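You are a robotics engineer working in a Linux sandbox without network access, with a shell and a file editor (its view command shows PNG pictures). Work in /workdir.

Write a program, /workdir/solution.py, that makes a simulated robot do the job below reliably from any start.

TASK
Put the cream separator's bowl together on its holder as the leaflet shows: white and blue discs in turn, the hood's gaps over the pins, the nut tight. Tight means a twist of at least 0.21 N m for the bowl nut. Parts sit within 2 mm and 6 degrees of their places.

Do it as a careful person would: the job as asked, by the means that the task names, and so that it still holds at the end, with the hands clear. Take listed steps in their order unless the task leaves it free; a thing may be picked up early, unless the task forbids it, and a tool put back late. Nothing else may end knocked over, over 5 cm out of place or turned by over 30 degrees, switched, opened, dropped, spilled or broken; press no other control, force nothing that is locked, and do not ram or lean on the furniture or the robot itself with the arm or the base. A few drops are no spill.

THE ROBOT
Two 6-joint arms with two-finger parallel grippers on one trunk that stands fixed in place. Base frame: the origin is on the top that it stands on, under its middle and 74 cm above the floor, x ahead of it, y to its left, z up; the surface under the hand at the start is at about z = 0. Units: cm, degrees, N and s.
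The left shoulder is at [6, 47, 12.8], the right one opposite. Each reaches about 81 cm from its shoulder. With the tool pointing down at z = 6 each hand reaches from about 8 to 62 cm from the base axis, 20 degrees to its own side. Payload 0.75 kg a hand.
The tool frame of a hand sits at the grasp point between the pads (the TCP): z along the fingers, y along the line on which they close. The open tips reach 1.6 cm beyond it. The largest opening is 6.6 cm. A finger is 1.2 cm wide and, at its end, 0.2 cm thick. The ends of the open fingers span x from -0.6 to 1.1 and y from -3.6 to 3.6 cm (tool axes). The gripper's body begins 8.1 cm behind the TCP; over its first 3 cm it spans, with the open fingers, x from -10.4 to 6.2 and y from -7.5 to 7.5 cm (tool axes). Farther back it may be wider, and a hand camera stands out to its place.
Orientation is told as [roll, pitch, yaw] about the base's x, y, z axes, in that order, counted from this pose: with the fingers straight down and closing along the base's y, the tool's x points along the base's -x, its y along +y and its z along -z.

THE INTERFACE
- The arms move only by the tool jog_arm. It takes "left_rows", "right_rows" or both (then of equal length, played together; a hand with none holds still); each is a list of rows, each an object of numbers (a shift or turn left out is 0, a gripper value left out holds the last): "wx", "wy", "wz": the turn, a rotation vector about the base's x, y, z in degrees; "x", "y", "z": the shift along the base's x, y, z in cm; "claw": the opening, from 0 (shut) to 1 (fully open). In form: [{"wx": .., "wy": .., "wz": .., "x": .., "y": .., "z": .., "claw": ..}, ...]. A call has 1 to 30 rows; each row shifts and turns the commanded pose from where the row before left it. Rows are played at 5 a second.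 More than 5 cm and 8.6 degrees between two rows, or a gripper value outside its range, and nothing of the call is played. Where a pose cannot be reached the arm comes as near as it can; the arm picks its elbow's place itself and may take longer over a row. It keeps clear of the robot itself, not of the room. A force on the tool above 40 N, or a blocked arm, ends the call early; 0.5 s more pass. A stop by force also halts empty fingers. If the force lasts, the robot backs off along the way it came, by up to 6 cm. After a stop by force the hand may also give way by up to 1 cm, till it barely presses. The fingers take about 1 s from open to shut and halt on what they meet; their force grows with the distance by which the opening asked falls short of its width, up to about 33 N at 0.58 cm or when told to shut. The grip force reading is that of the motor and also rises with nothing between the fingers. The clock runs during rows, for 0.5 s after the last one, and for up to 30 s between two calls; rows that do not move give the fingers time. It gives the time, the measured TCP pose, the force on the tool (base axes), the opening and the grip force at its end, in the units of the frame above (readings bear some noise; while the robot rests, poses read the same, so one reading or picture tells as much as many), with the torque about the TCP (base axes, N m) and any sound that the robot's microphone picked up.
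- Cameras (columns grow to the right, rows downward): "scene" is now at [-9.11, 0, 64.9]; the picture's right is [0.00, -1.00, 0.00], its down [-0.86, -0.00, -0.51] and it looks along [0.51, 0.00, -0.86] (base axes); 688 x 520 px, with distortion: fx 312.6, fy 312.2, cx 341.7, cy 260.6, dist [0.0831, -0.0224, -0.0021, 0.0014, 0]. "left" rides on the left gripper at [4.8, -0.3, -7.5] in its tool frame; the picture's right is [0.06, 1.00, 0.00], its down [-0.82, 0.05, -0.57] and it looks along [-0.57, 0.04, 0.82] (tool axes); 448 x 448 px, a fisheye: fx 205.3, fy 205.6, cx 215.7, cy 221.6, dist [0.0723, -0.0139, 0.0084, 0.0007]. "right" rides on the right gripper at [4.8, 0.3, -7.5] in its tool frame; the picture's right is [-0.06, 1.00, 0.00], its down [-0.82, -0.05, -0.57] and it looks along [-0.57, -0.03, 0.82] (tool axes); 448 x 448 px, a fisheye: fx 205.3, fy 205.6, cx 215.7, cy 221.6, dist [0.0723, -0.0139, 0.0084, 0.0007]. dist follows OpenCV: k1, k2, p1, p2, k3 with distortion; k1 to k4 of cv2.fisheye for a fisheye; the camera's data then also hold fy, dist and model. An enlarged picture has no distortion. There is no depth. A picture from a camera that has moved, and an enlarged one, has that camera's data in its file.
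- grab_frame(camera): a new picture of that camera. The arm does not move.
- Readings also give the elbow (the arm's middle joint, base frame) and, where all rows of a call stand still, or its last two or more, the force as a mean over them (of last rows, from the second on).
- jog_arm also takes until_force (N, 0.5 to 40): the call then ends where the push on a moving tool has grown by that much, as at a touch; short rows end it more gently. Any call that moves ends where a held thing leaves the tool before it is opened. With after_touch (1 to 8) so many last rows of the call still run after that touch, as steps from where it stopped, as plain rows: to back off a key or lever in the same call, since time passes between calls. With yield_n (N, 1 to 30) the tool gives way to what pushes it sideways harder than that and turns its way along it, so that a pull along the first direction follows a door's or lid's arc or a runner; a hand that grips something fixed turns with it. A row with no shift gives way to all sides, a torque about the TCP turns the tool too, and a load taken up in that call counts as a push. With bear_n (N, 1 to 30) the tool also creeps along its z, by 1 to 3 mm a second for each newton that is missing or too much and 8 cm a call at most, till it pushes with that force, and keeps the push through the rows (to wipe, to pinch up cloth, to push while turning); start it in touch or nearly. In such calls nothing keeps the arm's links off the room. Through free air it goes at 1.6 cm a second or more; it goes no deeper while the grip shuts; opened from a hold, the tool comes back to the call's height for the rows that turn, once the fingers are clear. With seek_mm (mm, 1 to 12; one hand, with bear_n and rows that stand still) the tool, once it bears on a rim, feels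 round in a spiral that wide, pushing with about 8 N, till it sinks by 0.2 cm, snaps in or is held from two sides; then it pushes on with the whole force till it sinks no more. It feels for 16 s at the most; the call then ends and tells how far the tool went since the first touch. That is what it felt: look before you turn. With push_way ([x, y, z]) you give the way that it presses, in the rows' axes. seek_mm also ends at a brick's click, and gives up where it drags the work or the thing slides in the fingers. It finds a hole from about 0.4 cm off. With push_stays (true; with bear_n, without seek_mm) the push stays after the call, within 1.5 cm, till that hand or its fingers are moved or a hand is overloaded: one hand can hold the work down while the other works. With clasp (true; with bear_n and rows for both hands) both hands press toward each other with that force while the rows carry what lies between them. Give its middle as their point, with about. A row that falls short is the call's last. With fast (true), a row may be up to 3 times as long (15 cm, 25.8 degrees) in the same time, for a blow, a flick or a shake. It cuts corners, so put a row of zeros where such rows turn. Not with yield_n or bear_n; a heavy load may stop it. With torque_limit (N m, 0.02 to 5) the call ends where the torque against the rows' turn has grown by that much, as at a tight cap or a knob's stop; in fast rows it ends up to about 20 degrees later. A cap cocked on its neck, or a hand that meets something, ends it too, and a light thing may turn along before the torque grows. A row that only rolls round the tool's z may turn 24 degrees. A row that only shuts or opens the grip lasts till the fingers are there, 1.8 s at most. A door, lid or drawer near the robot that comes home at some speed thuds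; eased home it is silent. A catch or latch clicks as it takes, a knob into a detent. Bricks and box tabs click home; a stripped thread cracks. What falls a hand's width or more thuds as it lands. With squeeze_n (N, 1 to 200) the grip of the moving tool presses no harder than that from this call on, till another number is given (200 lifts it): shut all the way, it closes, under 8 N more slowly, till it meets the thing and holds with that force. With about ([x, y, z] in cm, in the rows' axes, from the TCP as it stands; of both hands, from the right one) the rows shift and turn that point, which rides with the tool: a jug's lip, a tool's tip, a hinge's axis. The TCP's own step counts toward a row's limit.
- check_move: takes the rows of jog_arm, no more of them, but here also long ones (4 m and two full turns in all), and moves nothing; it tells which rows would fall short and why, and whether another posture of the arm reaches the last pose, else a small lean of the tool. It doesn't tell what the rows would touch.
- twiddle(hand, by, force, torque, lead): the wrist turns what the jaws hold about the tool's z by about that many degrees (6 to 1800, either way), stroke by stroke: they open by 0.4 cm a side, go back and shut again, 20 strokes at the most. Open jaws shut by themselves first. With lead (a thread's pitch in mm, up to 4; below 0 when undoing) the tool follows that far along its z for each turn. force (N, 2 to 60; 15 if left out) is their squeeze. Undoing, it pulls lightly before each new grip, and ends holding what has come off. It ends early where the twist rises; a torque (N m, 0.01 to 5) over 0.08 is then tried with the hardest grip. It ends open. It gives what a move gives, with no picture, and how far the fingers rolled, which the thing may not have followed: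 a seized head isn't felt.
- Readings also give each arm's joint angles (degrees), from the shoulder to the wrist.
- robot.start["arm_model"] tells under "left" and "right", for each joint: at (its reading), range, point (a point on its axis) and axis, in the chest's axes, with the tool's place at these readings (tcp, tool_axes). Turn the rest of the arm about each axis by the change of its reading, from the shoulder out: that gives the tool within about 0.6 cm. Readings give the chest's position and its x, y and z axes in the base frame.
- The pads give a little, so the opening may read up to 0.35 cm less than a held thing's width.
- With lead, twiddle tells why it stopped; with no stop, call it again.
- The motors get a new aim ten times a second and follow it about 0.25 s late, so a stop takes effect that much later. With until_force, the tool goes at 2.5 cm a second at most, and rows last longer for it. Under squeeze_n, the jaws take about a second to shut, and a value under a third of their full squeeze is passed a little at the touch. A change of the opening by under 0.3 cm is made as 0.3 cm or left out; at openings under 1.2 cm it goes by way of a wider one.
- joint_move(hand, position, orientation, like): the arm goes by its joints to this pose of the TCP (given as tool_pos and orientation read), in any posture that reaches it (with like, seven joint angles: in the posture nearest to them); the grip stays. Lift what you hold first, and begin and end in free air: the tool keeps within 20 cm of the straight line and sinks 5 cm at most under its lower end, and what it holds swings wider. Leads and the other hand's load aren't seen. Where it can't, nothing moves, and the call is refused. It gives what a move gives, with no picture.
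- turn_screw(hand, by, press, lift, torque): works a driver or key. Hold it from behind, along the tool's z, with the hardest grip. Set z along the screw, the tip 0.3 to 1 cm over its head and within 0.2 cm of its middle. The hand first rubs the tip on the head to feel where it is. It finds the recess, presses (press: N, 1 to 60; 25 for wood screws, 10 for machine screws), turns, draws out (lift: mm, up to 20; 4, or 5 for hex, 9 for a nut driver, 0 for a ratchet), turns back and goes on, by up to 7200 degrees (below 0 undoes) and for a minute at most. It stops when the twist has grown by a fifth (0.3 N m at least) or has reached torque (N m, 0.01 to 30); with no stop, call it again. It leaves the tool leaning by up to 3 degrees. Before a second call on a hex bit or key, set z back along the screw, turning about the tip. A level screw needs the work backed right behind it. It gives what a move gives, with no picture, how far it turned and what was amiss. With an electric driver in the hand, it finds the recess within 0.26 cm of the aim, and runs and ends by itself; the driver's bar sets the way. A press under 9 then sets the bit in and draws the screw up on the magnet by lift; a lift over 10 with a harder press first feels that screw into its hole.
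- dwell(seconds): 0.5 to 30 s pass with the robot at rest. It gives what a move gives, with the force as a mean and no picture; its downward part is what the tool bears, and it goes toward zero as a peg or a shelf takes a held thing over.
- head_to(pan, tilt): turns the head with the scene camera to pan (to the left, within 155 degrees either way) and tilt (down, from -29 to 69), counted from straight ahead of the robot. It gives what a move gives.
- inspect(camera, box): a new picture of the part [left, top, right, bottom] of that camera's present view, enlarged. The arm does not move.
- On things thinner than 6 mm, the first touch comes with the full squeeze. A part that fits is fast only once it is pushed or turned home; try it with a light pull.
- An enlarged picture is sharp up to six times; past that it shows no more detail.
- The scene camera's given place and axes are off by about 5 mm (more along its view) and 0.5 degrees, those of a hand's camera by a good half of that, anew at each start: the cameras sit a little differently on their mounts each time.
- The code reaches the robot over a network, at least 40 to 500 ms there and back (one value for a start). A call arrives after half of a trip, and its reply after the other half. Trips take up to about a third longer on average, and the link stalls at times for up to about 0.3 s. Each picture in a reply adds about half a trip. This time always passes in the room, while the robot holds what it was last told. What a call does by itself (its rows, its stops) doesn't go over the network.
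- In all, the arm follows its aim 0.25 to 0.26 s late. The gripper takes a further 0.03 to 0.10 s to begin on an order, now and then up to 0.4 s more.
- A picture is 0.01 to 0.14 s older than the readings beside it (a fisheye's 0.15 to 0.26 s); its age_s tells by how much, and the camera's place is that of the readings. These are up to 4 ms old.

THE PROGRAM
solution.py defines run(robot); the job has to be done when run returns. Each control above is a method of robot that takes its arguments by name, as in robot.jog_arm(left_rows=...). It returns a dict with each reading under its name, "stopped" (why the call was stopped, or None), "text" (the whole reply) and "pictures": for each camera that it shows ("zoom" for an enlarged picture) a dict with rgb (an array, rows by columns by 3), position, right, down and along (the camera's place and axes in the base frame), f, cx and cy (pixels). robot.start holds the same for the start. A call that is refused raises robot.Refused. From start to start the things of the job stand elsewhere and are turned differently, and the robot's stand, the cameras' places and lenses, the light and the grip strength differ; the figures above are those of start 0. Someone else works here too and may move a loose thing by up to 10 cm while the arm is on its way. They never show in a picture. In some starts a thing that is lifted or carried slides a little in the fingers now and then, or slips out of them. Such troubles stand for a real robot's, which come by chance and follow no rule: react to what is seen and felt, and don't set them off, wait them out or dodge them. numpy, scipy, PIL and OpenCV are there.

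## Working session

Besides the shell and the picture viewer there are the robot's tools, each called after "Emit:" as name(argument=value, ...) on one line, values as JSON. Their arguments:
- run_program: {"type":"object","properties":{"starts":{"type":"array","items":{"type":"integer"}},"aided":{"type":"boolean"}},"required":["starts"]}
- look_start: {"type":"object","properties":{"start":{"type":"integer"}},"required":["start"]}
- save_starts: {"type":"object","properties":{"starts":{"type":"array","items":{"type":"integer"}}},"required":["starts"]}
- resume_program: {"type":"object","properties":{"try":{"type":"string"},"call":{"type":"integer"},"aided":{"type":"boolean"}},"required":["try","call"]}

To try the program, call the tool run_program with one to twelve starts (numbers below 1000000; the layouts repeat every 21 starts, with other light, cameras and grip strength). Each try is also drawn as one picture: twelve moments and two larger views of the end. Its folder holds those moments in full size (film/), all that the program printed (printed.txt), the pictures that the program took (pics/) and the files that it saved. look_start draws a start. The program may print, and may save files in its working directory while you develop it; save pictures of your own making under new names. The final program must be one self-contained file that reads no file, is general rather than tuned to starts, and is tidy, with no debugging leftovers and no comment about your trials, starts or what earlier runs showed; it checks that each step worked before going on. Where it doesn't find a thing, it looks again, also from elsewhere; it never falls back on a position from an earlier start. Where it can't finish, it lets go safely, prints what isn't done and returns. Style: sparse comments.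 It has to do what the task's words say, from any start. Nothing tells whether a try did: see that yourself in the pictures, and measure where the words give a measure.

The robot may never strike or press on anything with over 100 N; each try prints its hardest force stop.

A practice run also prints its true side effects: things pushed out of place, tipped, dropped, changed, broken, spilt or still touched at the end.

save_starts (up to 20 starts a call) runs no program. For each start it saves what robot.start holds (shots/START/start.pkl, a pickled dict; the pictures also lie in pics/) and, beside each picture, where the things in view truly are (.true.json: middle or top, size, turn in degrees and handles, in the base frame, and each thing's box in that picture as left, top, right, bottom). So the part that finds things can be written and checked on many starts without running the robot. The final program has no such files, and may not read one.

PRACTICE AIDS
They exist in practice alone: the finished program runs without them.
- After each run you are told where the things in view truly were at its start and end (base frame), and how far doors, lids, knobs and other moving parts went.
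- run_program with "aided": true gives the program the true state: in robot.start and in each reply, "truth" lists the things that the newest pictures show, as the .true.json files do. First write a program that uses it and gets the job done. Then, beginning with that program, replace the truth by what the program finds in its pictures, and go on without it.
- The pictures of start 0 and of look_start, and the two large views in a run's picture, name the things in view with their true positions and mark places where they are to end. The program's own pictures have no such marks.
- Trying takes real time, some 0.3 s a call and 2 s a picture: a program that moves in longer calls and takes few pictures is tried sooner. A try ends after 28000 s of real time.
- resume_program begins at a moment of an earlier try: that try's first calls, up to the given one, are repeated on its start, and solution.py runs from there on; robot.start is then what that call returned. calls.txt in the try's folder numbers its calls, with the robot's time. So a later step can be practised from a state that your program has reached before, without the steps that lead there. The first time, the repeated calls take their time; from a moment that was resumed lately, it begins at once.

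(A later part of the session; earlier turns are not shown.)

```bash
cd /workdir && cat src/e_room.py
```

```text
# -------------------------------------------------------------------- room

ORDER = ["base", "ring", "cone"] + ["white disc", "blue disc"] * 4 + ["white disc", "top disc", "hood", "nut"]
SPINDLE_TOP, STEP_TOP = 12.0, 3.5
# Where each part rests at first (height, tilts to try) and the likeness that leaves no doubt about it.
RESTS = {"base": (0, (0, 11, 22), 0.52), "ring": (1.3, (0,), 0.68), "cone": (0, (0, 11, 22), 0.6),
         "white disc": (2, (0,), 0.8), "blue disc": (2, (0,), 0.6), "top disc": (2, (0,), 0.6),
         "hood": (0, (0, 11), 0.6), "nut": (0, (0,), 0.62)}


def block(T, low, high, radius=0.0, x=0.0, y=0.0):
    """An obstacle: a prism along T's z whose plan is a rectangle grown by a radius."""
    return inv(T @ frame(p=UP * (low + high) / 2)), np.array([x, y, (high - low) / 2]), radius


def rod(a, b, radius, x=0.0):
    return block(frame(swing(UP, unit(b - a)), a), 0, norm(b - a) + radius, radius, x)


def clearance(blocks, poses, balls):
    """How far the balls, carried to each of the poses, stay from the blocks."""
    poses = np.array(poses)
    P = balls[:, :3] @ poses[:, :3, :3].transpose(0, 2, 1) + poses[:, None, :3, 3]
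    least = np.full(P.shape[:2], np.inf)
    for back, half, radius in blocks:
        x, y, z = np.moveaxis(abs(apply(back, P)) - half, 2, 0)
        plan = np.hypot(np.maximum(x, 0), np.maximum(y, 0)) + np.minimum(np.maximum(x, y), 0) - radius
        least = np.minimum(least, np.hypot(np.maximum(plan, 0), np.maximum(z, 0)) + np.minimum(np.maximum(plan, z), 0))
    return least - balls[:, 3]


class Room:
    """What stands on the bench, as far as the cameras have shown it."""

    def __init__(self, robot, arms):
        self.robot, self.arms = robot, arms
        self.holder = self.machine = self.leaflet = None
        self.boards, self.parts, self.stack, self.blanks, self.fallen = [], [], [], [], set()

    def enlarged(self, whole, points):
        uv = whole.project(points)
        box = np.clip(np.r_[uv.min(0), uv.max(0)], 0, whole.rgb.shape[1::-1] * 2)
        if min(box[2:] - box[:2]) < 40:
            return whole
        return View(self.robot.inspect(camera="scene", box=[int(v) for v in box])["pictures"]["zoom"])

    def survey(self, pan=0):
        """Looks over the bench with the head's camera."""
        self.robot.head_to(pan=pan, tilt=54)
        whole = View(self.robot.grab_frame(camera="scene")["pictures"]["scene"])
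        views = [self.enlarged(whole, grid(xs, ys, (0, 8)))
                 for xs in ((-4, 29), (24, 60)) for ys in ((-70, -20), (-24, 24), (20, 70))]
        if self.holder is None:
            self.holder = next((b for b in find(views, HOLDER_KIND) if b.support > 0.5), None)
            if self.holder is None:
                return
            self.holder.T, self.holder.sigma = upright(self.holder.p * (1, 1, 0), yaw_of(self.holder.T)), np.zeros(6)
        self.machine = self.machine or self.find_machine(whole)
        self.leaflet = self.leaflet or self.find_leaflet(whole)
        for kind in KINDS.values():
            self.find_parts(views, kind)
        if len(self.boards) < 2 and not self.stack:
            self.boards = [b for b in map(self.find_board, (1, -1)) if b]

    def missing(self, kind):
        """How many parts of this kind are neither in the bowl nor surely seen."""
        have = self.stack + [arm.held for arm in self.arms if arm.held] + [b for b in self.parts if b.sure]
        return ORDER.count(kind.name) - sum(b.kind is kind for b in have)

    def search(self, views, kind, count, covers, without=None):
        """The parts of a kind that these views show, apart from those known; a fallen one may lie anyhow."""
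        level, tilts, sure = RESTS[kind.name]
        known = [b for b in self.parts if b.sure and b is not without] + self.stack
        found = find(views, kind, level, tilts, count, known, [*covers, *self.stack])
        if kind in self.fallen and sum(b.support > sure for b in found) < self.missing(kind) + bool(without):
            for level in (0, 1.2):
                found += find(views, kind, level, (0, 11, 22, 33), count, known, [*covers, *self.stack])
        return sorted(found, key=lambda b: -b.support)

    def find_parts(self, views, kind, covers=()):
        """Adds the missing parts of a kind, doubtful ones too, where these views show them best."""
        count = self.missing(kind)
        if count <= 0:
            return
        found = self.search(views, kind, count + len(self.blanks), covers)
        for body in found:
            body.support -= 0.2 * sum(k is kind and norm((p - body.p)[:2]) < 3 for k, p in self.blanks)
            body.sure, body.tried = body.support > RESTS[kind.name][2], []
        doubtful = [b for b in self.parts if b.kind is kind and not b.sure]
        known, best = [b for b in self.parts if b.sure] + self.stack, []
        for body in sorted(found + doubtful, key=lambda b: -b.support):
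            if body.support > 0.25 and all(norm((body.p - b.p)[:2]) > 3 for b in known + best):
                best.append(body)
        self.parts = [b for b in self.parts if b not in doubtful] + best[:count]

    def forget(self, part, place):
        self.parts.remove(part)
        self.blanks.append((part.kind, place))

    def pegs(self):
        return [p for b in self.boards for p in apply(b.T, pegs(np.sign(b.p[1] - self.holder.p[1])))]

    def off_axis(self, p):
        return norm((p - self.holder.p)[:2])

    def find_board(self, side):
        discs = np.array([b.p[:2] for b in self.parts if "disc" in b.kind.name and b.sure
                          and side * (b.p[1] - self.holder.p[1]) > 0])
        if len(discs) < 4:
            return None

        def misses(T):
            offsets = discs[:, None] - apply(T, pegs(side))[:, :2]
            return offsets[np.arange(len(discs)), norm(offsets, axis=2).argmin(1)]
        poses = [upright((*disc, 2) - rot(UP * yaw) @ peg, yaw)
                 for yaw in rad(np.arange(0, 360, 1.5)) for peg in pegs(side) for disc in discs[:2]]
        T = min(poses, key=lambda T: (np.minimum(norm(misses(T), axis=1), 2) ** 2).sum())
        T[:2, 3] += np.median(misses(T), axis=0)
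        return Body(board(side), T, spread(0, 1.5, 0.3, 0)) if np.median(norm(misses(T), axis=1)) < 0.7 else None

    def find_machine(self, whole):
        machine = next((b for b in find([whole], MACHINE_KIND) if b.support > 0.35), None)
        if machine is None:
            return None
        view = self.enlarged(whole, machine.p + grid((-14, 14), (-14, 14), (0, 20)))
        fit(view, [machine], reaches=(8, 6, 4, 3))

        def spouts(T):
            lines = [ends + side * unit(np.cross(ends[1] - ends[0], ends[0] - view.T[:3, 3]))
                     for ends in apply(T, SPOUTS) for side in (0.95, -0.95)]
            X, D, _ = view.outline(Body(Shape([], lines=lines), np.eye(4)), [machine], 2)
            return view.agreement(*view.normals(np.eye(4), X, D), 1).sum() / np.sqrt(len(X) + 30) if len(X) else 0
        machine.T = max((upright(machine.p * (1, 1, 0), yaw) for yaw in rad(np.arange(0, 360, 2))), key=spouts)
        return machine

    def find_leaflet(self, whole):
        best, steps = (0.5, None), grid([0], [0], [0], span(14, 0.5), span(28, 0.5), [0])
        for yaw in rad(np.arange(-130, -49, 4)):
            leaflet = Body(LEAFLET, upright(self.holder.p + (25, 0, 0), yaw), spread(0, 3, 1, 0.1))
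            scores = scan(whole, *edge_points(whole, [leaflet], [], 100), leaflet.p, steps, 1.5)
            if scores.max() > best[0]:
                leaflet.T = nudged(leaflet.T, steps[scores.argmax()])
                best = scores.max(), leaflet
        if best[1]:
            fit(whole, [best[1]])
        return best[1]

    def blocks(self, without=None):
        """The obstacles; those known only from afar are grown by their doubt."""
        mast = frame(p=(-1, 0, 0))
        out = [block(mast, -9, -0.5, 200), block(mast, 0, 70, 4.5), block(mast, 0, 2, 7)]
        for arm in self.arms:
            foot = frame(p=arm.shoulder * (1, 1, 0))
            out += [block(foot, 0, 1.5, 10.5), block(foot, 0, 6, 7), block(foot, 0, 16, 5)]
        if self.holder:
            out.append(block(self.holder.T, 0, 1, 0, 5.2, 3.6))
        if self.machine:
            T = self.machine.T
            out += [block(T, 0, 3, 9.2), block(T, 0, 12, 7), block(T, 11, 20, 8.4), block(T, 23.5, 35, 12.5)]
            out += [rod(a, b, 2.2) for a, b in apply(T, SPOUTS)]
        if self.leaflet:
            T = self.leaflet.T
            out += [block(T @ frame(rot([-0.497, 0, 0])), 0, 31, 1.2, 21), block(T @ frame(p=(0, 11, 0)), 0, 2, 0, 21, 9)]
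        out += [block(b.T, 0, 0.9, 0, 13.8, 9) for b in self.boards]
        out += [block(frame(p=p), -2, 2.5, 1.1) for p in self.pegs() if not without or norm((p - without.p)[:2]) > 1.5]
        in_bowl = without and self.stack and self.off_axis(without.p) < 3
        for body in self.parts + ([] if in_bowl else self.stack):
            if body is not without:
                profile = body.kind.profile
                out += [block(body.T, z0, z1, max(r0, r1)) for (r0, z0), (r1, z1) in zip(profile, profile[1:])]
        return out + [block(self.holder.T, 0, SPINDLE_TOP + 0.5, 0.7)] * bool(in_bowl)

    def route(self, arm, B):
        """The best way for the hand and its load to a pose, over and around the obstacles."""
        A, balls, blocks = arm.T, arm.balls(), self.blocks()

        def via(T, height, back):
            inward = (arm.shoulder - T[:3, 3]) * (1, 1, 0)
            rise = max(0, height - (apply(T, balls[:, :3])[:, 2] - balls[:, 3]).min())
            return frame(T[:3, :3], T[:3, 3] + UP * rise + unit(inward) * np.clip(norm(inward) - 22, 0, back))
        ways = [arm.arc(A, B)] if norm((A - B)[:3, 3]) < 6 else []
        for height, out, into in grid((8.5, 14.5, 21), (0, 7, 18), (0, 7, 18)):
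            A1, B1 = via(A, height, out), via(B, height, into)
            ways.append(arm.line(A, A1, 2.5) + arm.arc(A1, B1) + arm.line(B1, B, 2.5))
        ends = clearance(blocks, [A, B], balls).min(0)
        wanted, least = np.minimum(ends, 3), np.minimum(ends - 0.6, 0.3)
        best = np.inf, None
        for way in ways:
            room = clearance(blocks, way, balls)
            steps = norm(np.diff([T[:3, 3] for T in [A, *way]], axis=0), axis=1) + 0.3
            cost = 0.1 * len(way) + steps @ (np.maximum(wanted - room, 0) ** 2).max(1)
            cost += max(0, max(map(arm.stretch, way)) - max(58, arm.stretch(A), arm.stretch(B))) * 10
            if (room > least).all() and cost < best[0]:
                best = cost, way
        if best[1] is None:
            raise Trouble(f"no free way for the {arm.side} arm")
        return best[1]
```

```bash
cd /workdir && sed -n 1,290p src/f_job.py
```

```text
# --------------------------------------------------------------------- job

class Grip:
    """How a part is held and set down.

    The pads meet it at a height on its axis, depth behind the tips, and show its width.
    Its foot is lined up at each of the stops, and let go at end over its seat if it lags by less than slack.
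    Each of the tries is a turn about its grip, in the holder's axes, with which it is offered to the seat.
    """

    def __init__(self, height, depth, lean, opening, force, width, stops, end, shut=0.0, slack=0.45, tries=((0, 0, 0),)):
        self.height, self.depth, self.lean, self.opening, self.shut = height, depth, lean, opening, shut
        self.force, self.width, self.stops, self.end, self.slack = force, width, stops, end, slack
        self.tries = [(0, 0, 0), *tries]

    def pose(self, T, yaw, lean):
        R = swing(UP, T[:3, 2]) @ heading(yaw, lean)
        return frame(R, apply(T, UP * self.height) - R @ (np.clip(lean / 60, 0, 0.24), 0, TIP - self.depth))


OFF_A_PEG = Grip(0.12, 0.5, 20, 6.6, 12, 5.9, [12.4], 0.6)
OFF_THE_BENCH = Grip(0.12, 0.16, 0, 6.6, 12, 5.9, [12.4], 0.5)
FEELING = [(0, 0, 0), (0, 1.5, 0), (0, -1.5, 0), (1.5, 0, 0), (-1.5, 0, 0), (0, 0, 6), (0, 0, -6)]
GRIPS = {"base": Grip(5, 0.1, 15, 3.5, 200, 1.3, [3.2], -0.4, tries=FEELING),
         "ring": Grip(0.2, 0.18, 0, 4.4, 8, 5.4, [12.8, 4.9], 0.4, shut=6.0),
         "cone": Grip(3.6, 0.1, 20, 4.5, 15, 2.0, [12.4], 0.0),
         "white disc": OFF_A_PEG, "blue disc": OFF_A_PEG,
         "top disc": Grip(2.5, 0.1, 20, 5, 15, 2.77, [12.4], 0.3),
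         "hood": Grip(6.15, 0.1, 20, 5.5, 200, 3.62, [12.4, 5.5], -0.5, slack=0.27, tries=FEELING),
         "nut": Grip(0.45, 0.1, 0, 4.8, 20, 2.97, [12.5], -0.5)}
# The height of each part's foot in the bowl; the nut's before it is turned.
SEATS = [1.4, 3.2, 3.5] + [3.6 + 0.34 * k for k in range(9)] + [6.7, 3.6, 11.65]
NUT_HOME = 10.8
KEYED = ("base", "hood")


class Job:
    def __init__(self, robot):
        self.arms = [Arm(robot, side) for side in ("left", "right")]
        self.room = Room(robot, self.arms)
        self.arm, self.taken, self.released = self.arms[0], None, None

    # Getting about.

    @staticmethod
    def home(arm, bearing=None):
        bearing = rad(20) * np.sign(arm.shoulder[1]) if bearing is None else bearing
        return frame(heading(bearing), (*(arm.shoulder[:2] + 24 * np.array([np.cos(bearing), np.sin(bearing)])), 24))

    def nearest(self, p):
        """The arm that reaches a place from straight above with most ease."""
        return min(self.arms, key=lambda arm: arm.stretch(frame(DOWN, p)))

    def withdraw(self, arm):
        """Parks an arm before anything is known of the room: straight back first, then aside."""
        self.arm, back = arm, self.home(arm, arm.bearing(arm.T[:3, 3]))
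        arm.follow(arm.arc(arm.T, back) + arm.arc(back, self.home(arm)))

    def park(self, arm):
        if arm.distance(self.home(arm)) > 5:
            arm.offset = arm.usual_offset
            arm.follow(self.room.route(arm, self.home(arm)))

    def travel(self, arm, T, opening=None):
        if arm is not self.arm:
            self.park(self.arm)
        self.arm, arm.offset, arm.wide = arm, arm.usual_offset, opening or arm.wide
        arm.follow(self.room.route(arm, T), opening=opening)
        if arm.distance(T) > 4:
            raise Trouble(f"the {arm.side} arm fell short of its aim")

    def rise(self, arm):
        """Lifts the hand and its load straight up till they are clear of what they stood in."""
        balls, T = arm.balls(), arm.T
        low = (apply(T, balls[:, :3])[:, 2] - balls[:, 3]).min()
        clear = SPINDLE_TOP + 0.8 if self.room.holder and self.room.off_axis(T[:3, 3]) < 8 else min(low + 4, 8)
        if clear > low + 0.3:
            arm.move(raised(T, clear - low))

    # Looking.

    def survey(self):
        room = self.room
        for pan in (0, 25, -25):
            if not (room.holder and room.machine and room.leaflet and len(room.boards) == 2):
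                room.survey(pan)
        if room.holder is None:
            raise Trouble("the holder is not to be seen")

    def calibrate(self, arm):
        """Learns how far the arm's readings are off, from a look at the holder and the boards."""
        room = self.room
        for lean, height in ((20, 14), (12, 17), (28, 16)):
            self.travel(arm, frame(heading(arm.bearing(room.holder.p), lean), room.holder.p + UP * height))
            view, cover = arm.picture(), [arm.cover()]
            marks = [Body(HOLDER, room.holder.T, spread(0, 1, 0, 0))] + [b.copy() for b in room.boards]
            turns = grid(*[span(rad(8), rad(0.6))] * 2, span(rad(6), rad(2)), [0], [0], [0])
            shift_camera(view, marks, marks + cover, turns, 1.5)
            fit(view, marks, spread(3, 3, 2, 2), cover, (8, 6, 5, 4))
            shift_camera(view, marks, marks + cover, shifts(1, 0.1, 0.4))
            fit(view, marks, spread(1.5, 1.5, 1, 1), cover)
            if all(b.support > 0.6 for b in marks if b.seen > 30) and marks[0].seen > 30:
                arm.seen_at(view.T @ view.hand)
                arm.usual_offset = arm.offset
                room.holder.T, room.boards = marks[0].T, marks[1:]
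                return
            if marks[0].support > 0.7:
                room.boards = [b for b, mark in zip(room.boards, marks[1:]) if mark.support > 0.4 or mark.seen <= 30]
        raise Trouble(f"the {arm.side} hand's camera does not make out the holder")

    @staticmethod
    def follow_part(view, part, others, reach):
        """Fits a part that lies within reach of where it is thought to be; gives its likeness."""
        if reach > 1:
            shift_body(view, part, others, shifts(reach, reach / 16, 1.2), 2.0)
        shift_body(view, part, others, shifts(min(reach, 0.8), 0.06, 0.4, 0.2))
        fit(view, [part], None, others)
        return likeness(view, part, others)

    @staticmethod
    def look_closer(arm, view, part, others, turn):
        """Fits a part in an enlarged picture, trying turns of up to so many degrees either way."""
        view = arm.enlarged(view, apply(view.place(part), part.kind.bulk))
        fit(view, [part], None, others, (6, 4))
        turn_body(view, part, others, span(min(rad(turn), part.kind.period / 2), rad(1)))
        fit(view, [part], None, others, (4, 3, 2, 2))

    def sight(self, arm, part, reach):
        """Looks at a loose part from the hand, and around for it if it does not show well there."""
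        room, view, before = self.room, arm.picture(), part.p.copy()
        others = [arm.cover()] + [b for b in room.parts + room.stack if b is not part and norm((b.p - part.p)[:2]) < 12]
        part.sigma = spread(2, 3, 0.6, 0.5)
        score = self.follow_part(view, part, others, reach)
        if score < 0.55:
            for body in room.search([view], part.kind, 1, others[:1], part):
                if body.support > max(score, 0.45):
                    part.T, score = body.T, body.support
        if score < 0.4:
            room.forget(part, before)
            raise Trouble(f"the {part.kind.name} is not where it was seen")
        part.sure = True
        if reach > 1 and part.kind.period:
            self.look_closer(arm, view, part, others, 90)

    def check_hold(self, arm, view, others, turn=0):
        """Finds how the held part sits in the fingers now."""
        held = arm.held
        if abs(arm.opening - held.grip.width) > 0.5:
            raise Trouble(f"the {held.kind.name} has left the fingers")
        others, slid = [arm.cover(), *others], held.copy()
        score = self.follow_part(view, held, others, 0.4)
        if score < 0.55:
            tool, T = view.T @ view.hand, view.place(slid)
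            moves = grid(span(rad(20), rad(2)), span(1, 0.1), span(1, 0.1))
            turns, lever = moves[:, :1] * tool[:3, 1], T[:3, 3] - apply(tool, UP * TIP)
            steps = np.c_[turns, Rotation.from_rotvec(turns).apply(lever) - lever + moves[:, 1:] @ tool[:3, ::2].T]
            shift_body(view, slid, others, steps)
            better = self.follow_part(view, slid, others, 0.2)
            if better > score:
                held.T, score = slid.T, better
        if score < 0.3:
            raise Trouble(f"the {held.kind.name} does not show in the fingers")
        if turn and held.kind.period:
            self.look_closer(arm, view, held, others, turn)

    def watch(self, arm, part=None, turn=0):
        """Looks at the bowl and corrects the arm's pose and the held part's by it; gives the view and what is in it."""
        arm.offset = arm.usual_offset
        view, marks = arm.picture(), [b.copy() for b in (self.room.holder, *self.room.stack)]
        cover = [b for b in (arm.cover(), arm.held, part) if b]
        for reach in (0, 0.8, 2) if arm.held else (0.8, 2):
            view.T = arm.T @ arm.mount
            if reach:
                shift_camera(view, marks, marks + cover, shifts(reach, reach / 16, 0.4 * reach, 0.2 * reach), reach)
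            fit(view, marks, spread(0.1, 0.1, 0.05, 0.05) * (2 if reach else 1), cover, (3, 2, 2, 1.5))
            if sum(b.seen * (b.support - 0.4) for b in marks) > 0:
                break
        else:
            raise Trouble("the bowl does not look as it should")
        arm.seen_at(view.T @ view.hand)
        if arm.held:
            self.check_hold(arm, view, marks, turn)
        return view, marks + cover

    def locate(self, kind):
        """A loose part of this kind; looks again, and from elsewhere, till one is surely seen."""
        room = self.room
        sweep = [(arm, bearing, radius) for radius in (26, 44) for bearing in (-25, 20, 65) for arm in self.arms]
        for place in (0, 25, -25, *sweep, None):
            parts = [b for b in room.parts if b.kind is kind and (b.sure or place is None)]
            if parts:
                return min(parts, key=lambda b: norm(b.p - self.arm.shoulder) + 2 * room.off_axis(b.p) + 50 * len(b.tried)
                           + 99 * ((b.p - room.holder.p)[1] * self.arm.shoulder[1] < 0) - 300 * (room.off_axis(b.p) < 8))
            if isinstance(place, int):
                self.park(self.arm)
                room.survey(place)
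            elif place:
                arm, bearing = place[0], rad(place[1]) * -np.sign(place[0].shoulder[1])
                p = arm.shoulder[:2] + place[2] * np.array([np.cos(bearing), np.sin(bearing)])
                T = frame(heading(bearing, -10), (*p, 19))
                if abs(p[1]) < 62 and clearance(room.blocks(), [T], arm.balls()).min() > 3:
                    self.travel(arm, T, FULL_OPENING)
                    room.find_parts([arm.picture()], kind, [arm.cover()])
        raise Trouble(f"no {kind.name} is to be seen")

    # Taking a part.

    def goal(self, kind, in_hand, z, yaw):
        """The tool's pose that has a part upright over the holder, with the hand turned about to yaw."""
        seat = upright((*self.room.holder.p[:2], z), yaw_of((self.room.stack or [self.room.holder])[0].T))
        turn = wrap(yaw - yaw_of((seat @ inv(in_hand))[:3, :3] @ DOWN))
        return seat @ upright((0, 0, 0), np.pi * round(turn / np.pi) if kind.name in KEYED else turn) @ inv(in_hand)

    def grip_for(self, part):
        flat = part.kind in self.room.fallen and all(norm((p - part.p)[:2]) > 1.8 for p in self.room.pegs())
        return OFF_THE_BENCH if part.kind.shape is DISC and flat else GRIPS[part.kind.name]

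    def over(self, part, G, less=0.0):
        """The pose on the part's axis from which the open fingers come down to G."""
        grip, floor = self.grip_for(part), SPINDLE_TOP + 1 if self.room.off_axis(part.p) < 6 else 5.6
        height = max(part.kind.height + 1.5, 3.5, floor - part.p[2]) - grip.height + grip.depth
        return frame(G[:3, :3], G[:3, 3] + part.T[:3, 2] * (height - less))

    def choose_grip(self, part, habit):
        """The arm, yaw and lean that take a part with room to spare and can set it down, too."""
        room, grip, kind = self.room, self.grip_for(part), part.kind
        yaws = yaw_of(part.T) + rad(np.arange(30, 390, 60)) if kind.shape is NUT else rad(np.arange(0, 360, 10))
        leans = [lean for lean in range(grip.lean - 30, 21 if kind.shape is RING else 41, 10) if lean >= -15]
        choices, poses, costs = [], [], []

        def alike(a, b):
            return a[0] is b[0] and abs(wrap(a[1] - b[1])) < rad(25) and abs(a[2] - b[2]) <= 10
        for arm, yaw, lean in itertools.product(self.arms, yaws, leans):
            G = grip.pose(part.T, yaw, lean)
            way = self.over(part, G), self.over(part, G, 1.5), G
            cost = max(arm.strain(way[0]), arm.strain(G)) + ((lean - grip.lean) / 8) ** 2 + 0.3 * (arm is not self.arm)
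            if cost < 500:
                cost += arm.strain(self.goal(kind, inv(G) @ part.T, grip.stops[0] + 1, arm.bearing(room.holder.p)))
                cost += 2 * sum(alike((arm, yaw, lean), choice) for choice in part.tried)
                choices.append((arm, yaw, lean))
                poses.append(way)
                costs.append(cost + habit * min(arm.distance(way[0]), 6))
        if choices:
            balls = hand_balls(grip.opening)
            free = clearance(room.blocks(part), np.concatenate(poses), balls).reshape(len(poses), 3, -1).min(1)
            costs += 6 * np.maximum(np.minimum(balls[:, 3], 2) - free, 0).max(1) ** 2 + 500 * (free.min(1) < -1)
        for _ in range(80):
            if not choices or costs.min() > 500:
                break
            best = costs.argmin()
            if self.within_reach(choices[best][0], poses[best]):
                return choices[best]
            costs += [1.5 * alike(choice, choices[best]) for choice in choices]
            costs[best] = np.inf
        room.forget(part, part.p)
        raise Trouble(f"the {kind.name} lies out of reach")

    def within_reach(self, arm, way):
        inward = unit((arm.shoulder - way[-1][:3, 3]) * (1, 1, 0))
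        try:
            return arm.reaches([*self.room.route(arm, way[0]), *way, nudged(way[-1], np.r_[0, 0, 0, 0.5 * inward])])
        except Trouble:
            return False

    def pick(self, part):
        kind, in_bowl = part.kind, self.room.off_axis(part.p) < 5
        for look in range(6):
            arm, yaw, lean = self.choose_grip(part, 0.3 * look ** 2)
            grip = self.grip_for(part)
            ready = self.over(part, grip.pose(part.T, yaw, lean))
            if look and arm.distance(ready) < 2:
                break
            self.travel(arm, ready, grip.opening)
            self.sight(arm, part, 2.5)
        else:
            raise Trouble(f"the hand does not come to rest over the {kind.name}")
        part.tried.append((arm, yaw, lean))
        arm.settle(self.over(part, grip.pose(part.T, yaw, lean), 0.5), 0.12)
        arm.move(grip.pose(part.T, yaw, lean))
        self.sight(arm, part, 0.8)
        G = grip.pose(part.T, yaw, lean)
        if arm.distance(G) < 1.6:
            arm.settle(G, 0.1, 3)
        if arm.distance(G) > 0.6:
            raise Trouble(f"the fingers do not come round the {kind.name}")
        arm.claw(grip.shut, grip.force)
        if abs(arm.opening - grip.width) > 0.45:
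            if in_bowl:
```

```bash
cd /workdir && sed -n 290,560p src/f_job.py
```

```text
            if in_bowl:
                self.room.parts.remove(part)
                self.released = part
            raise Trouble(f"the fingers missed the {kind.name}")
        self.room.parts.remove(part)
        arm.held = Body(kind.shape, inv(arm.T) @ part.T, np.r_[rad([3, 5, 3]), 0.25, 0.2, 0.25], kind, True)
        arm.held.grip, self.taken = grip, self.taken if in_bowl and self.taken else part
        arm.move(self.over(part, arm.T) if in_bowl else raised(arm.T, 4))
        self.check_hold(arm, arm.picture(), [], 20)

    # Putting it on.

    def aim(self, arm, z, offer):
        held, holder = arm.held, self.room.holder
        T = self.goal(held.kind, held.T, z, yaw_of(arm.T[:3, :3] @ DOWN))
        if arm.strain(T) > 500:
            raise Trouble(f"the {held.kind.name} has slid too far in the fingers")
        pivot = raised(holder.T, z + held.grip.height)
        return pivot @ frame(rot(rad(offer))) @ inv(pivot) @ T

    def align(self, arm, z, within, offer=(0, 0, 0)):
        for look in range(5):
            self.watch(arm, turn=12 if look == 0 else 0)
            T = self.aim(arm, z, offer)
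            if norm(gap(T, arm.T) * (4, 4, 4, 1, 1, 0.3)) < 1.3 * within:
                return
            arm.settle(T, within, height=0.3)
        if arm.distance(T) > 0.4:
            raise Trouble(f"the {arm.held.kind.name} does not come over the bowl's middle")

    def lower(self, arm, z, offer=(0, 0, 0)):
        """Lowers the held part toward a height; gives the height that its foot is then seen at."""
        T = self.aim(arm, z, offer)
        arm.move(T, np.clip(arm.distance(T) / 5, 0.4, 1.5), free=False)
        self.watch(arm)
        return (arm.T @ arm.held.T)[2, 3]

    def put_on(self, arm):
        room, kind, grip = self.room, arm.held.kind, arm.held.grip
        seat, last = SEATS[len(room.stack)], grip.stops[-1]
        above = self.goal(kind, arm.held.T, grip.stops[0] + 1, arm.bearing(room.holder.p))
        if arm.strain(above) > 500:
            self.put_back(arm)
            raise Trouble(f"the {kind.name} needs another grip")
        self.travel(arm, above)
        for stop in grip.stops[:-1]:
            self.align(arm, stop, 0.2 if kind.shape is RING else 0.1)
            if self.lower(arm, last) > last + 0.8:
                raise Trouble(f"the {kind.name} sticks on the way down")
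        for count, offer in enumerate(grip.tries):
            self.align(arm, last, 0.07, offer)
            if self.lower(arm, seat + grip.end, offer) < seat + max(grip.end, 0) + grip.slack + 0.04 * count:
                return self.let_go(arm)
            arm.move(self.aim(arm, last, offer), free=False)
        raise Trouble(f"the {kind.name} does not go down to its seat")

    def let_go(self, arm):
        held, arm.held = arm.held, None
        self.released = Body(held.shape, arm.T @ held.T, kind=held.kind)
        arm.relax()
        arm.claw(arm.wide)
        self.rise(arm)

    def put_back(self, arm):
        """Sets the held part down where it was taken from."""
        G = self.taken.T @ inv(arm.held.T)
        self.travel(arm, raised(G, 4))
        arm.settle(raised(G, 3), 0.1)
        arm.move(G, 0.8, free=False)
        self.let_go(arm)
        self.room.parts.append(self.taken)
        self.released = None

    @staticmethod
    def see_ring(arm, view, ring, others):
        """Finds a ring that lies round the spindle, and places it as if the base stood right in the holder's middle."""
        holder, base, cover = others
        view, base.sigma = arm.enlarged(view, apply(ring.T, ring.kind.bulk)), spread(0, 1, 0.15, 0)
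        fit(view, [holder, base], spread(0.2, 0.2, 0.12, 0.2), [cover], (10, 8, 6, 4, 3, 2))
        shift_ring(view, ring, others, shifts(2.4, 0.1))
        shift_ring(view, ring, others, shifts(0.12, 0.02))
        ring.support = likeness(view, ring, others)
        ring.T[:2, 3] += (holder.p - base.p)[:2]

    def ease_ring(self, ring):
        """Spreads the fingers inside a ring that rides on the base's step, and so pushes it off into its seat."""
        middle, grip = self.room.holder.p, GRIPS["ring"]
        arm, way = self.nearest(middle), unit((middle - ring.p) * (1, 1, 0))
        R = heading(arm.bearing(middle) + wrap(np.arctan2(way[0], -way[1]) - arm.bearing(middle), np.pi))
        G = frame(R, middle + 0.12 * way + UP * (STEP_TOP - 0.15) - R @ (0.25, 0, TIP))
        self.travel(arm, raised(G, 10), 3)
        arm.settle(raised(G, 9.5), 0.2)
        arm.move(raised(G, 1.5))
        self.watch(arm, ring)
        arm.settle(raised(G, 1.2), 0.1, height=0.3)
        arm.move(G, 0.4, free=False)
        arm.claw(grip.width)
        arm.claw(grip.opening)
        self.rise(arm)

    def seated(self, arm, view, part, others, play):
        """Fits a part that ought to be in its seat; tells whether it is."""
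        if part.shape is RING:
            self.see_ring(arm, view, part, others)
            return part.support > 0.3 and self.room.off_axis(part.p) < play
        height = part.p[2]
        fit(view, [part], None, others, (3, 2, 2, 1.5))
        shown = likeness(view, part, others) > 0.35
        if shown and part.kind.period:
            self.look_closer(arm, view, part, others, 30 if part.shape is NUT else 10)
            shown = part.support > 0.5
        part.support = likeness(view, part, others)
        return shown and part.p[2] < height + 0.5 and self.room.off_axis(part.p) < 0.4 and tilt_of(part.T) < 5

    def check_seat(self, arm, play=0.14):
        """Takes the part that left the fingers into the bowl if it is seen in its seat, or else looks where it lies."""
        room, kind, yaw = self.room, self.released.kind, yaw_of(self.released.T)
        seat = np.r_[room.holder.p[:2], SEATS[len(room.stack)]]
        if room.off_axis(self.released.p) < 5:
            part = Body(kind.shape, upright(seat, yaw), spread(1.5, 3, 0.15, 0.15), kind)
            view, others = self.watch(arm, part)
            others.remove(part)
            if self.seated(arm, view, part, others, play):
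                part.T, part.sigma = upright(seat, yaw_of(part.T)), spread(0.2, 0.5, 0.03, 0.02)
                room.stack.append(part)
                self.released = None
                return
            if kind.shape is RING and part.support > 0.2 and play < 0.23:
                self.ease_ring(part)
                return self.check_seat(self.arm, play + 0.025)
            for height in np.arange(seat[2] + 0.6, SPINDLE_TOP + 0.5, 1.2):
                body = Body(kind.shape, upright(np.r_[seat[:2], height], yaw), spread(4, 3, 0.4, 0.5), kind)
                self.follow_part(view, body, others, 0.8)
                refine(view, body, others, 10)
                body.support = likeness(view, body, others)
                part = max(part, body, key=lambda b: b.support)
            if part.support > 0.45:
                part.sure, part.tried = True, []
                room.parts.append(part)
        self.released = None
        if room.missing(kind):
            room.fallen.add(kind)
            room.find_parts([arm.picture()], kind, [arm.cover()])
        if room.missing(kind):
            self.park(arm)
            room.survey()
        raise Trouble(f"the {kind.name} is not in its seat")

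    def recover(self):
        """Gets the hand clear after a step that went wrong."""
        arm = self.arm
        arm.relax()
        if not arm.held:
            arm.claw(arm.wide)
        else:
            try:
                self.check_hold(arm, arm.picture(), [])
            except Trouble:
                return self.let_go(arm)
        self.rise(arm)

    def attempt(self, step, *arguments):
        for failures in range(12):
            try:
                if failures:
                    self.recover()
                if failures in (4, 8) and self.arm.held:
                    self.put_back(self.arm)
                return step(*arguments)
            except Trouble as trouble:
                print(f"Setback: {trouble}")
                last = trouble
        raise last

    def add(self, kind):
        if not self.released:
            if not self.arm.held:
                self.pick(self.locate(kind))
            self.put_on(self.arm)
        self.check_seat(self.arm)

    # The nut.

    def see_nut(self, arm, nut, turn):
        nut.sigma = spread(0.5, 4, 0.2, 0.2)
        view, others = self.watch(arm, nut)
        if self.follow_part(view, nut, others, 0.4) < 0.35:
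            raise Trouble("the nut does not show on the spindle")
        if turn:
            self.look_closer(arm, view, nut, others, turn)

    def take_nut(self, arm, nut, force):
        """Brings the open fingers square to the nut's flats, and shuts them."""
        grip = GRIPS["nut"]
        for look in range(4):
            self.see_nut(arm, nut, 30 if look == 0 else 0)
            yaw = yaw_of(arm.T[:3, :3] @ DOWN)
            G = grip.pose(upright(nut.p), yaw + wrap(yaw_of(nut.T) + np.pi / 2 - yaw, np.pi / 3), 0)
            if arm.distance(G) < 0.13:
                break
            if arm.T[2, 3] > G[2, 3] + 1.5:
                arm.settle(raised(G, 1.4), 0.15)
            arm.settle(G, 0.07, 3)
        arm.relax()
        arm.claw(0, force)
        if abs(arm.opening - grip.width) > 0.3:
            raise Trouble("the fingers missed the nut's flats")

    def tighten(self, nut):
        """Runs the nut down stroke by stroke, and pulls it tight with a margin over the wrist's friction."""
        grip, frictions, snug = GRIPS["nut"], [0.1], False
        arm = self.nearest(nut.p)
        yaw = arm.bearing(nut.p) + rad(120)
        yaw += wrap(yaw_of(nut.T) + np.pi / 2 - yaw, np.pi / 3)
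        self.travel(arm, self.over(nut, grip.pose(nut.T, yaw, 0)), grip.opening)
        for _ in range(16):
            self.take_nut(arm, nut, 200 if snug else 15)
            start, tight = deg(arm.twist(arm.T)), False
            if snug:
                for _ in range(20):
                    arm.roll(3, 1)
                    tight = arm.reply[arm.side + "_wrist_torque"][2] > np.median(frictions) + 0.45
                    if tight or arm.opening > grip.width + 0.2:
                        break
                snug = arm.opening > grip.width + 0.2
            else:
                snug = not arm.roll(start + 160, torque_limit=0.1)
                frictions += [] if snug else [abs(arm.reply[arm.side + "_wrist_torque"][2])]
            end = deg(arm.twist(arm.T))
            arm.relax()
            arm.claw(grip.opening)
            nut.T = upright((*self.room.holder.p[:2], max(NUT_HOME, nut.p[2] - 0.15 * (start - end) / 360)),
                            yaw_of(nut.T) - rad(start - end))
            if tight:
                break
            arm.roll(-60 * np.floor(((30 if snug else 150) - end) / 60))
        else:
            raise Trouble("the nut does not come tight")
        self.rise(arm)
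        self.see_nut(arm, nut, 10)
        if nut.p[2] > NUT_HOME + 0.3:
            raise Trouble("the nut is tight but not down on the hood")

    def assemble(self):
        for arm in self.arms[::-1]:
            self.attempt(self.withdraw, arm)
        self.attempt(self.survey)
        for arm in self.arms[::-1]:
            self.attempt(self.calibrate, arm)
        for name in ORDER:
            self.attempt(self.add, KINDS[name])
        self.attempt(self.tighten, self.room.stack.pop())

    def stand_back(self):
        """Leaves nothing in the fingers and the hands clear."""
        if self.arm.held:
            self.put_back(self.arm)
        self.park(self.arm)


def run(robot):
    job = Job(robot)
    try:
        job.assemble()
    except Trouble as trouble:
        print(f"Not done: {', '.join(ORDER[len(job.room.stack):])} ({trouble})")
    try:
        job.attempt(job.stand_back)
    except Trouble as trouble:
        print(f"The hands are not clear: {trouble}")
```

```bash
cd /workdir && cat devlog.py faults.py mk.sh sh.sh; cat lv.py; ls runs | tail -30
```

```text
# ---- development only
import pickle,time,sys,os,traceback
cv2.setNumThreads(1)
LOG=[]; TXT=[]; LASTL=[]
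np.set_printoptions(precision=2,suppress=True,linewidth=170)
OUT=open('log.pkl','wb')
def log(tag,**k):
    pickle.dump(dict(tag=tag,**k),OUT)
    if tag=='fit': LOG.append(dict(tag=tag,**k))
def load(path):
    f=open(path,'rb'); L=[]
    while f.peek(1): L.append(pickle.load(f))
    return L
def say(*a): TXT.append(f'{SPY.n} {SPY.t:.0f}s '+' '.join(map(str,a)))
_print=print
def print(*a): say('PRINT',*a); _print(SPY.n,*a)
def pack(r):
    return dict(r,pictures={k:dict(p,rgb=cv2.imencode('.png',p['rgb'])[1]) for k,p in (r.get('pictures') or {}).items()})
def unpack(r):
    return dict(r,pictures={k:dict(p,rgb=cv2.imdecode(p['rgb'],1)) for k,p in r['pictures'].items()})
class Spy:
    def __init__(s,robot,replay=None):
        s.robot=robot; s.start=robot.start; s.Refused=robot.Refused; s.old=[]
        if replay:
            L=load(f'/workdir/runs/{replay[0]}/log.pkl'); s.start=unpack(L[0]['r']); s.old=[l for l in L if l['tag']=='call' and l['n']<=replay[1]]
        s.truth=s.start.get('truth'); s.n=0; s.t=0; log('start',r=pack(s.start))
    def __getattr__(s,name):
        f=getattr(s.robot,name)
        def g(**k):
            if s.n<len(s.old):
                assert s.old[s.n]['name']==name,(s.n,name); r=unpack(s.old[s.n]['r'])
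            else: r=f(**k)
            s.n+=1; s.t=r.get('t',s.t)
            if r.get('pictures'):
                s.truth=r.get('truth')
                for p in r['pictures'].values(): p['n']=s.n
            if name=='check_move' and 'short' in r['text']: say('CHECK',r['text'][:260])
            if name=='jog_arm':
                extra=[l for l in r['text'].split('\n') if not any(l.startswith(w) for w in ('t:','left_','right_','chest','head pan','left joints','right joints'))]
                if extra: say('TEXT',extra)
            log('call',name=name,k=k,r=pack(r),n=s.n); return r
        return g
_vinit=View.__init__
def vinit(s,p): _vinit(s,p); s.n=p.get('n',0)
View.__init__=vinit
def label(b): return b.kind.name if b.kind else 'holder' if b.shape is HOLDER else 'leaflet' if b.shape is LEAFLET else 'board' if len(b.shape.solids)==6 else '?'
_fit=fit
def fit(view,bodies,*a,**k):
    r=_fit(view,bodies,*a,**k)
    log('fit',n=view.n,cam=view.T.copy(),hand=view.hand,bodies=[(label(b),b.T.copy(),b.held,b.support,b.seen) for b in bodies]); return r
TN={'base':('bowl base',5.3),'cone':('distributor cone',2.85),'hood':('bowl hood',3.6),'nut':('bowl nut',.65),'ring':('sealing ring',.2),'white disc':('white disc',1),'blue disc':('blue disc',1),'top disc':('red top disc',1.7)}
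def tell(b,T):
    name,h=TN[b.kind.name]; c=apply(T,UP*h); txt=f'{b.kind.name} s{b.support:.2f} L{getattr(b,"L",0):.2f} {T[:3,3]} y{deg(yaw_of(T)):.0f} t{tilt_of(T):.1f}'
    ts=[t for t in SPY.truth or [] if t['name']==name]
    if ts:
        t=min(ts,key=lambda t:norm(c-t['centre'])); txt+=f" true {t['centre']} err {c-t['centre']} y{t['yaw']:.0f} t{t['tilt']}"
    return txt
_like=likeness
def likeness(v,b,o=()):
    b.L=_like(v,b,o); LASTL.append(b.L); return b.L
def around(cls,name,after):
    f=getattr(cls,name)
    def g(s,*a,**k):
        r=None
        try: r=f(s,*a,**k); return r
        finally:
            try: after(s,r,*a,**k)
            except Exception as e: say('logerr',name,repr(e))
    setattr(cls,name,g)
def _watch(s,r,arm,part=None,turn=0):
    f=[l for l in LOG[-40:] if l['tag']=='fit' and l['bodies'][0][0]=='holder'][-1]; seen=sum(b[4] for b in f['bodies']); g=gap(arm.T,arm.forward(arm.q+arm.usual_offset)[0])
    say(f'watch#{f["n"]} seen {seen} sup {sum(b[4]*b[3] for b in f["bodies"])/max(seen,1):.2f} jump {deg(norm(g[:3])):.1f} {g[3:]}',*(['| held',tell(arm.held,arm.T@arm.held.T)] if arm.held else []))
around(Job,'watch',_watch)
around(Job,'sight',lambda s,r,arm,part,reach: say('sight',reach,tell(part,part.T)))
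around(Job,'see_nut',lambda s,r,arm,nut,turn: say('nut',tell(nut,nut.T)))
around(Job,'within_reach',lambda s,r,arm,way: r or say('unreachable',arm.side,round(deg(arm.twist(way[-1]))),np.round(arm.wrist_angles(way[-1])),way[-1][:3,3]))
around(Job,'choose_grip',lambda s,r,part,habit: say('grip',part.kind.name,r and f'{r[0].side} twist {deg(wrap(r[1]-r[0].bearing(part.p))):.0f} lean {r[2]}'))
around(Job,'pick',lambda s,r,part: say('picked',s.arm.opening,s.arm.held and (tell(s.arm.held,s.arm.T@s.arm.held.T),s.arm.held.p)))
around(Job,'calibrate',lambda s,r,arm: say('calibrated',arm.side,arm.usual_offset,[(b[0],round(float(b[3]),2),int(b[4])) for b in [l for l in LOG if l['tag']=='fit'][-1]['bodies']],round(deg(yaw_of(s.room.holder.T)),1)))
around(Job,'lower',lambda s,r,arm,z,turn=0: say(f'lowered to {z:.2f} {turn}:',r and round(r,2),arm.reply[arm.side+'_wrist_force']))
around(Room,'survey',lambda s,r,pan=0: say('survey',pan,s.holder.p,*[f'{b.kind.name} {b.support:.2f} {b.p.round(1)}' for b in s.parts if 'disc' not in b.kind.name or not b.sure or s.fallen],len(s.parts)))
around(Arm,'claw',lambda s,r,o,f=None: say('claw',o,s.opening,s.reply[s.side+'_finger_force']))
around(Arm,'roll',lambda s,r,a,*b,**k: say(f'roll {a:.0f} twist {deg(s.twist(s.T)):.0f}',s.opening,s.reply[s.side+'_wrist_force'],s.reply[s.side+'_wrist_torque']))
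def _rs(s,r,arm,view,part,others,play):
    tr={t['name']:np.array(t['centre']) for t in SPY.truth or []}
    if part.shape is RING: say('ring seated',r,(part.p-s.room.holder.p)[:2],f'L {part.support:.2f}',*(['true',(tr['sealing ring']-tr['bowl base'])[:2],tr['sealing ring'][2]] if 'sealing ring' in tr and 'bowl base' in tr else []))
    else: say('seated',r,tell(part,part.T),'sup',[l for l in LOG if l['tag']=='fit'][-1]['bodies'][0][3])
around(Job,'seated',_rs)
around(Job,'ease_ring',lambda s,r,ring: say('eased ring',s.arm.side))
around(Job,'put_back',lambda s,r,arm: say('put back'))
_run=run
def run(robot):
    global SPY
    SPY=Spy(robot,globals().get('REPLAY')); t0=time.process_time()
    try: _run(SPY)
    except Exception: print(traceback.format_exc()[-700:])
    finally:
        OUT.close(); open('log.txt','w').write('\n'.join(TXT)+'\n'); _print(f'end: {SPY.n} calls {SPY.t:.0f}s cpu {time.process_time()-t0:.0f}')

# ---- development only: practice faults, to exercise the recovery
import random
FAULT={}
def plan():
    if not FAULT:
        r=random.Random(str(SPY.start['left_tool_pos'])+str(SPY.start['pictures']['left']['f'])); FAULT['r']=r
        a=r.uniform(0,6.28); FAULT['ring']=r.choice(RING_OFF)*np.array([np.cos(a),np.sin(a),0]) if RING_OFF else None
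        FAULT['drops']=dict(r.sample(DROPS,NDROPS)); print('faults',FAULT['ring'],FAULT['drops'])
    return FAULT
_follow=Arm.follow
def follow(s,way,free=True,opening=None):
    F=plan(); h=s.held
    if h:
        h.moves=getattr(h,'moves',0)+1
        if F['drops'].get(h.kind.name)==h.moves:
            del F['drops'][h.kind.name]
            _follow(s,way[:int(len(way)*F['r'].uniform(.3,.8))+1],False)
            s.play([s.command]*2,3.5 if h.shape is RING else min(6.6,s.opening+1.5)); s.play([s.command]*3); s.play([s.command]*2,h.grip.shut)
            raise Trouble(f'FAULT dropped {h.kind.name} at {(s.T@h.T)[:3,3]}')
    _follow(s,way,free,opening)
Arm.follow=follow
_let_go=Job.let_go
def let_go(s,arm):
    F=plan()
    if arm.held.shape is RING and F['ring'] is not None and s.room.off_axis(arm.T[:3,3])<3 and arm.T[2,3]<7:
        d=F['ring']; F['ring']=None; T=raised(arm.T,1 if norm(d)>.35 else .2); arm.move(T); arm.move(nudged(T,np.r_[0,0,0,d]))
    _let_go(s,arm)
Job.let_go=let_go
#!/bin/sh
cd /workdir
if [ "$1" = final ]; then cat src/[a-z]_*.py > solution.py; else cat src/[a-z]_*.py devlog.py > solution.py; fi
if [ -n "$2" ]; then echo "REPLAY=('$1',$2)" >> solution.py; fi
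python3 -m py_compile solution.py && wc -l solution.py
#!/bin/sh
awk -v a=$2 -v b=$3 '$1>=a && $1<=b' /workdir/runs/$1/log.txt | grep -v "TEXT \['stops so far[^']*'\]$" | sed 's/; the commanded pose is now the measured one//; s/(the readings are from after the stop)//; s/  */ /g' | cut -c1-${4:-215}
from dev import *
import os
def unpack(r): return dict(r,pictures={k:dict(p,rgb=cv2.imdecode(p['rgb'],1)) for k,p in r['pictures'].items()})
def load(path):
    f=open(path,'rb'); L=[]
    while f.peek(1): L.append(pickle.load(f))
    return L[0] if len(L)==1 else L
class Run:
    def __init__(s,run):
        s.L=load(f'runs/{run}/log.pkl'); s.calls={l['n']:l for l in s.L if l['tag']=='call'}
        s.fits={}
        for l in s.L:
            if l['tag']=='fit': s.fits.setdefault(l['n'],[]).append(l)
    def reply(s,n):
        while s.calls[n]['name']!='jog_arm': n-=1
        return s.calls[n]['r']
    def pic(s,n):
        while not s.calls[n]['r']['pictures']: n-=1
        return n
    def get(s,n):
        n=s.pic(n); r=unpack(s.calls[n]['r']); v=View(list(r['pictures'].values())[0]); v.n=n; v.truth=r.get('truth'); B={}; side=s.calls[n]['k']['camera']
        for f in s.fits.get(n,[]):
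            v.T=f['cam'].copy(); v.hand=f['hand']
            for i,(name,T,held,*_) in enumerate(f['bodies']):
                k=KINDS.get(name); sh=k.shape if k else HOLDER if name=='holder' else board(1 if i==1 else -1) if name=='board' else None
                if sh: B[name,i,len(f['bodies'])]=Body(sh,T.copy(),kind=k,held=held)
        cov=[Body(fingers(s.reply(n)[side+'_opening'])[0],np.eye(4),held=True)] if side!='scene' else []
        return v,list(B.values()),cov
def out(ims,cols):
    if os.path.exists('pics/a.png'): os.remove('pics/a.png')
    mont(ims,'pics/a.png',cols)
def show(run,ns,cols=3,z=1.2):
    R=Run(run); ims=[]
    for n in ns:
        v,B,c=R.get(abs(n)); im=draw(v,B if n>0 else [],c,z=z*448/v.rgb.shape[1]); cv2.putText(im,f'{v.n}',(3,14),0,.5,(0,255,255)); ims.append(im)
    out(ims,cols)
if __name__=='__main__':
    show(sys.argv[1],[int(a) for a in sys.argv[4:]],int(sys.argv[2]),float(sys.argv[3]))
016_start28
016_start30
016_start31
016_start32
016_start36
016_start37
016_start38
016_start39
017_start25
017_start32
017_start37
017_start38
017_start42
017_start44
017_start45
017_start49
017_start51
017_start52
017_start56
017_start57
018_start37
018_start38
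018_start43
018_start45
018_start47
018_start48
018_start49
018_start52
018_start56
018_start57
```

```bash
cd /workdir && export OMP_NUM_THREADS=1 && ./sh.sh 018_start57 490 600 260; python3 lv.py 018_start57 3 1.2 499 515 573 -499 -515 -573
```

```text
491 897s watch#491 seen 155 sup 0.75 jump 0.0 [ 0.02 0.02 -0.11] | held hood s0.82 L0.83 [26.74 5.13 3.56] y89 t1.3 true [26.6, 5.3, 7.3] err [ 0.19 -0.1 -0.14] y90 t2
491 897s lowered to 3.10 (0, 0, 0): 3.56 [-0.4, 2.7, 8.3]
493 901s claw 5.5 5.5 0.0
495 903s watch#495 seen 76 sup 0.70 jump 0.1 [ 0.02 0.14 -0.05]
496 903s seated True hood s0.85 L0.85 [26.72 5.2 3.51] y89 t0.4 true [26.6, 5.1, 7.2] err [ 0.1 0.08 -0.09] y90 t0 sup 0.9719626168224299
497 903s grip nut right twist 29 lean 20
499 910s sight 2.5 nut s0.74 L0.25 [ 15.71 -19.9 -0.03] y9 t1.3 true [15.7, -19.7, 0.7] err [ 0.01 -0.22 -0.08] y69 t0
499 910s picked 4.8 None
499 910s PRINT Setback: the nut is not where it was seen
501 914s claw 4.8 4.8 0.1
511 925s survey 0 [26.68 5.06 0. ] nut 0.73 [ 15.9 -19.4 0.1] 1
512 925s grip nut right twist 29 lean 20
515 940s sight 2.5 nut s0.79 L0.39 [ 15.73 -19.89 -0.04] y9 t1.4 true [15.7, -19.7, 0.7] err [ 0.02 -0.2 -0.09] y69 t0
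515 940s picked 4.8 None
515 940s PRINT Setback: the nut is not where it was seen
517 944s claw 4.8 4.8 0.0
527 954s survey 0 [26.68 5.06 0. ] nut 0.53 [ 15.9 -19.4 0.1] 1
535 962s survey 25 [26.68 5.06 0. ] nut 0.53 [ 15.6 -19.2 0. ] 1
543 971s survey -25 [26.68 5.06 0. ] nut 0.53 [ 15.6 -19.2 0. ] 1
571 1060s grip nut right twist 28 lean 20
573 1067s sight 2.5 nut s0.75 L0.29 [ 15.69 -19.87 -0.05] y9 t1.5 true [15.7, -19.7, 0.7] err [-0.02 -0.19 -0.1 ] y69 t0
573 1067s picked 4.8 None
573 1067s PRINT Setback: the nut is not where it was seen
575 1071s claw 4.8 4.8 0.0
585 1082s survey 0 [26.68 5.06 0. ] nut 0.36 [ 46.8 -16.7 -0. ] 1
593 1090s survey 25 [26.68 5.06 0. ] nut 0.36 [ 46.8 -16.7 -0. ] 1
```

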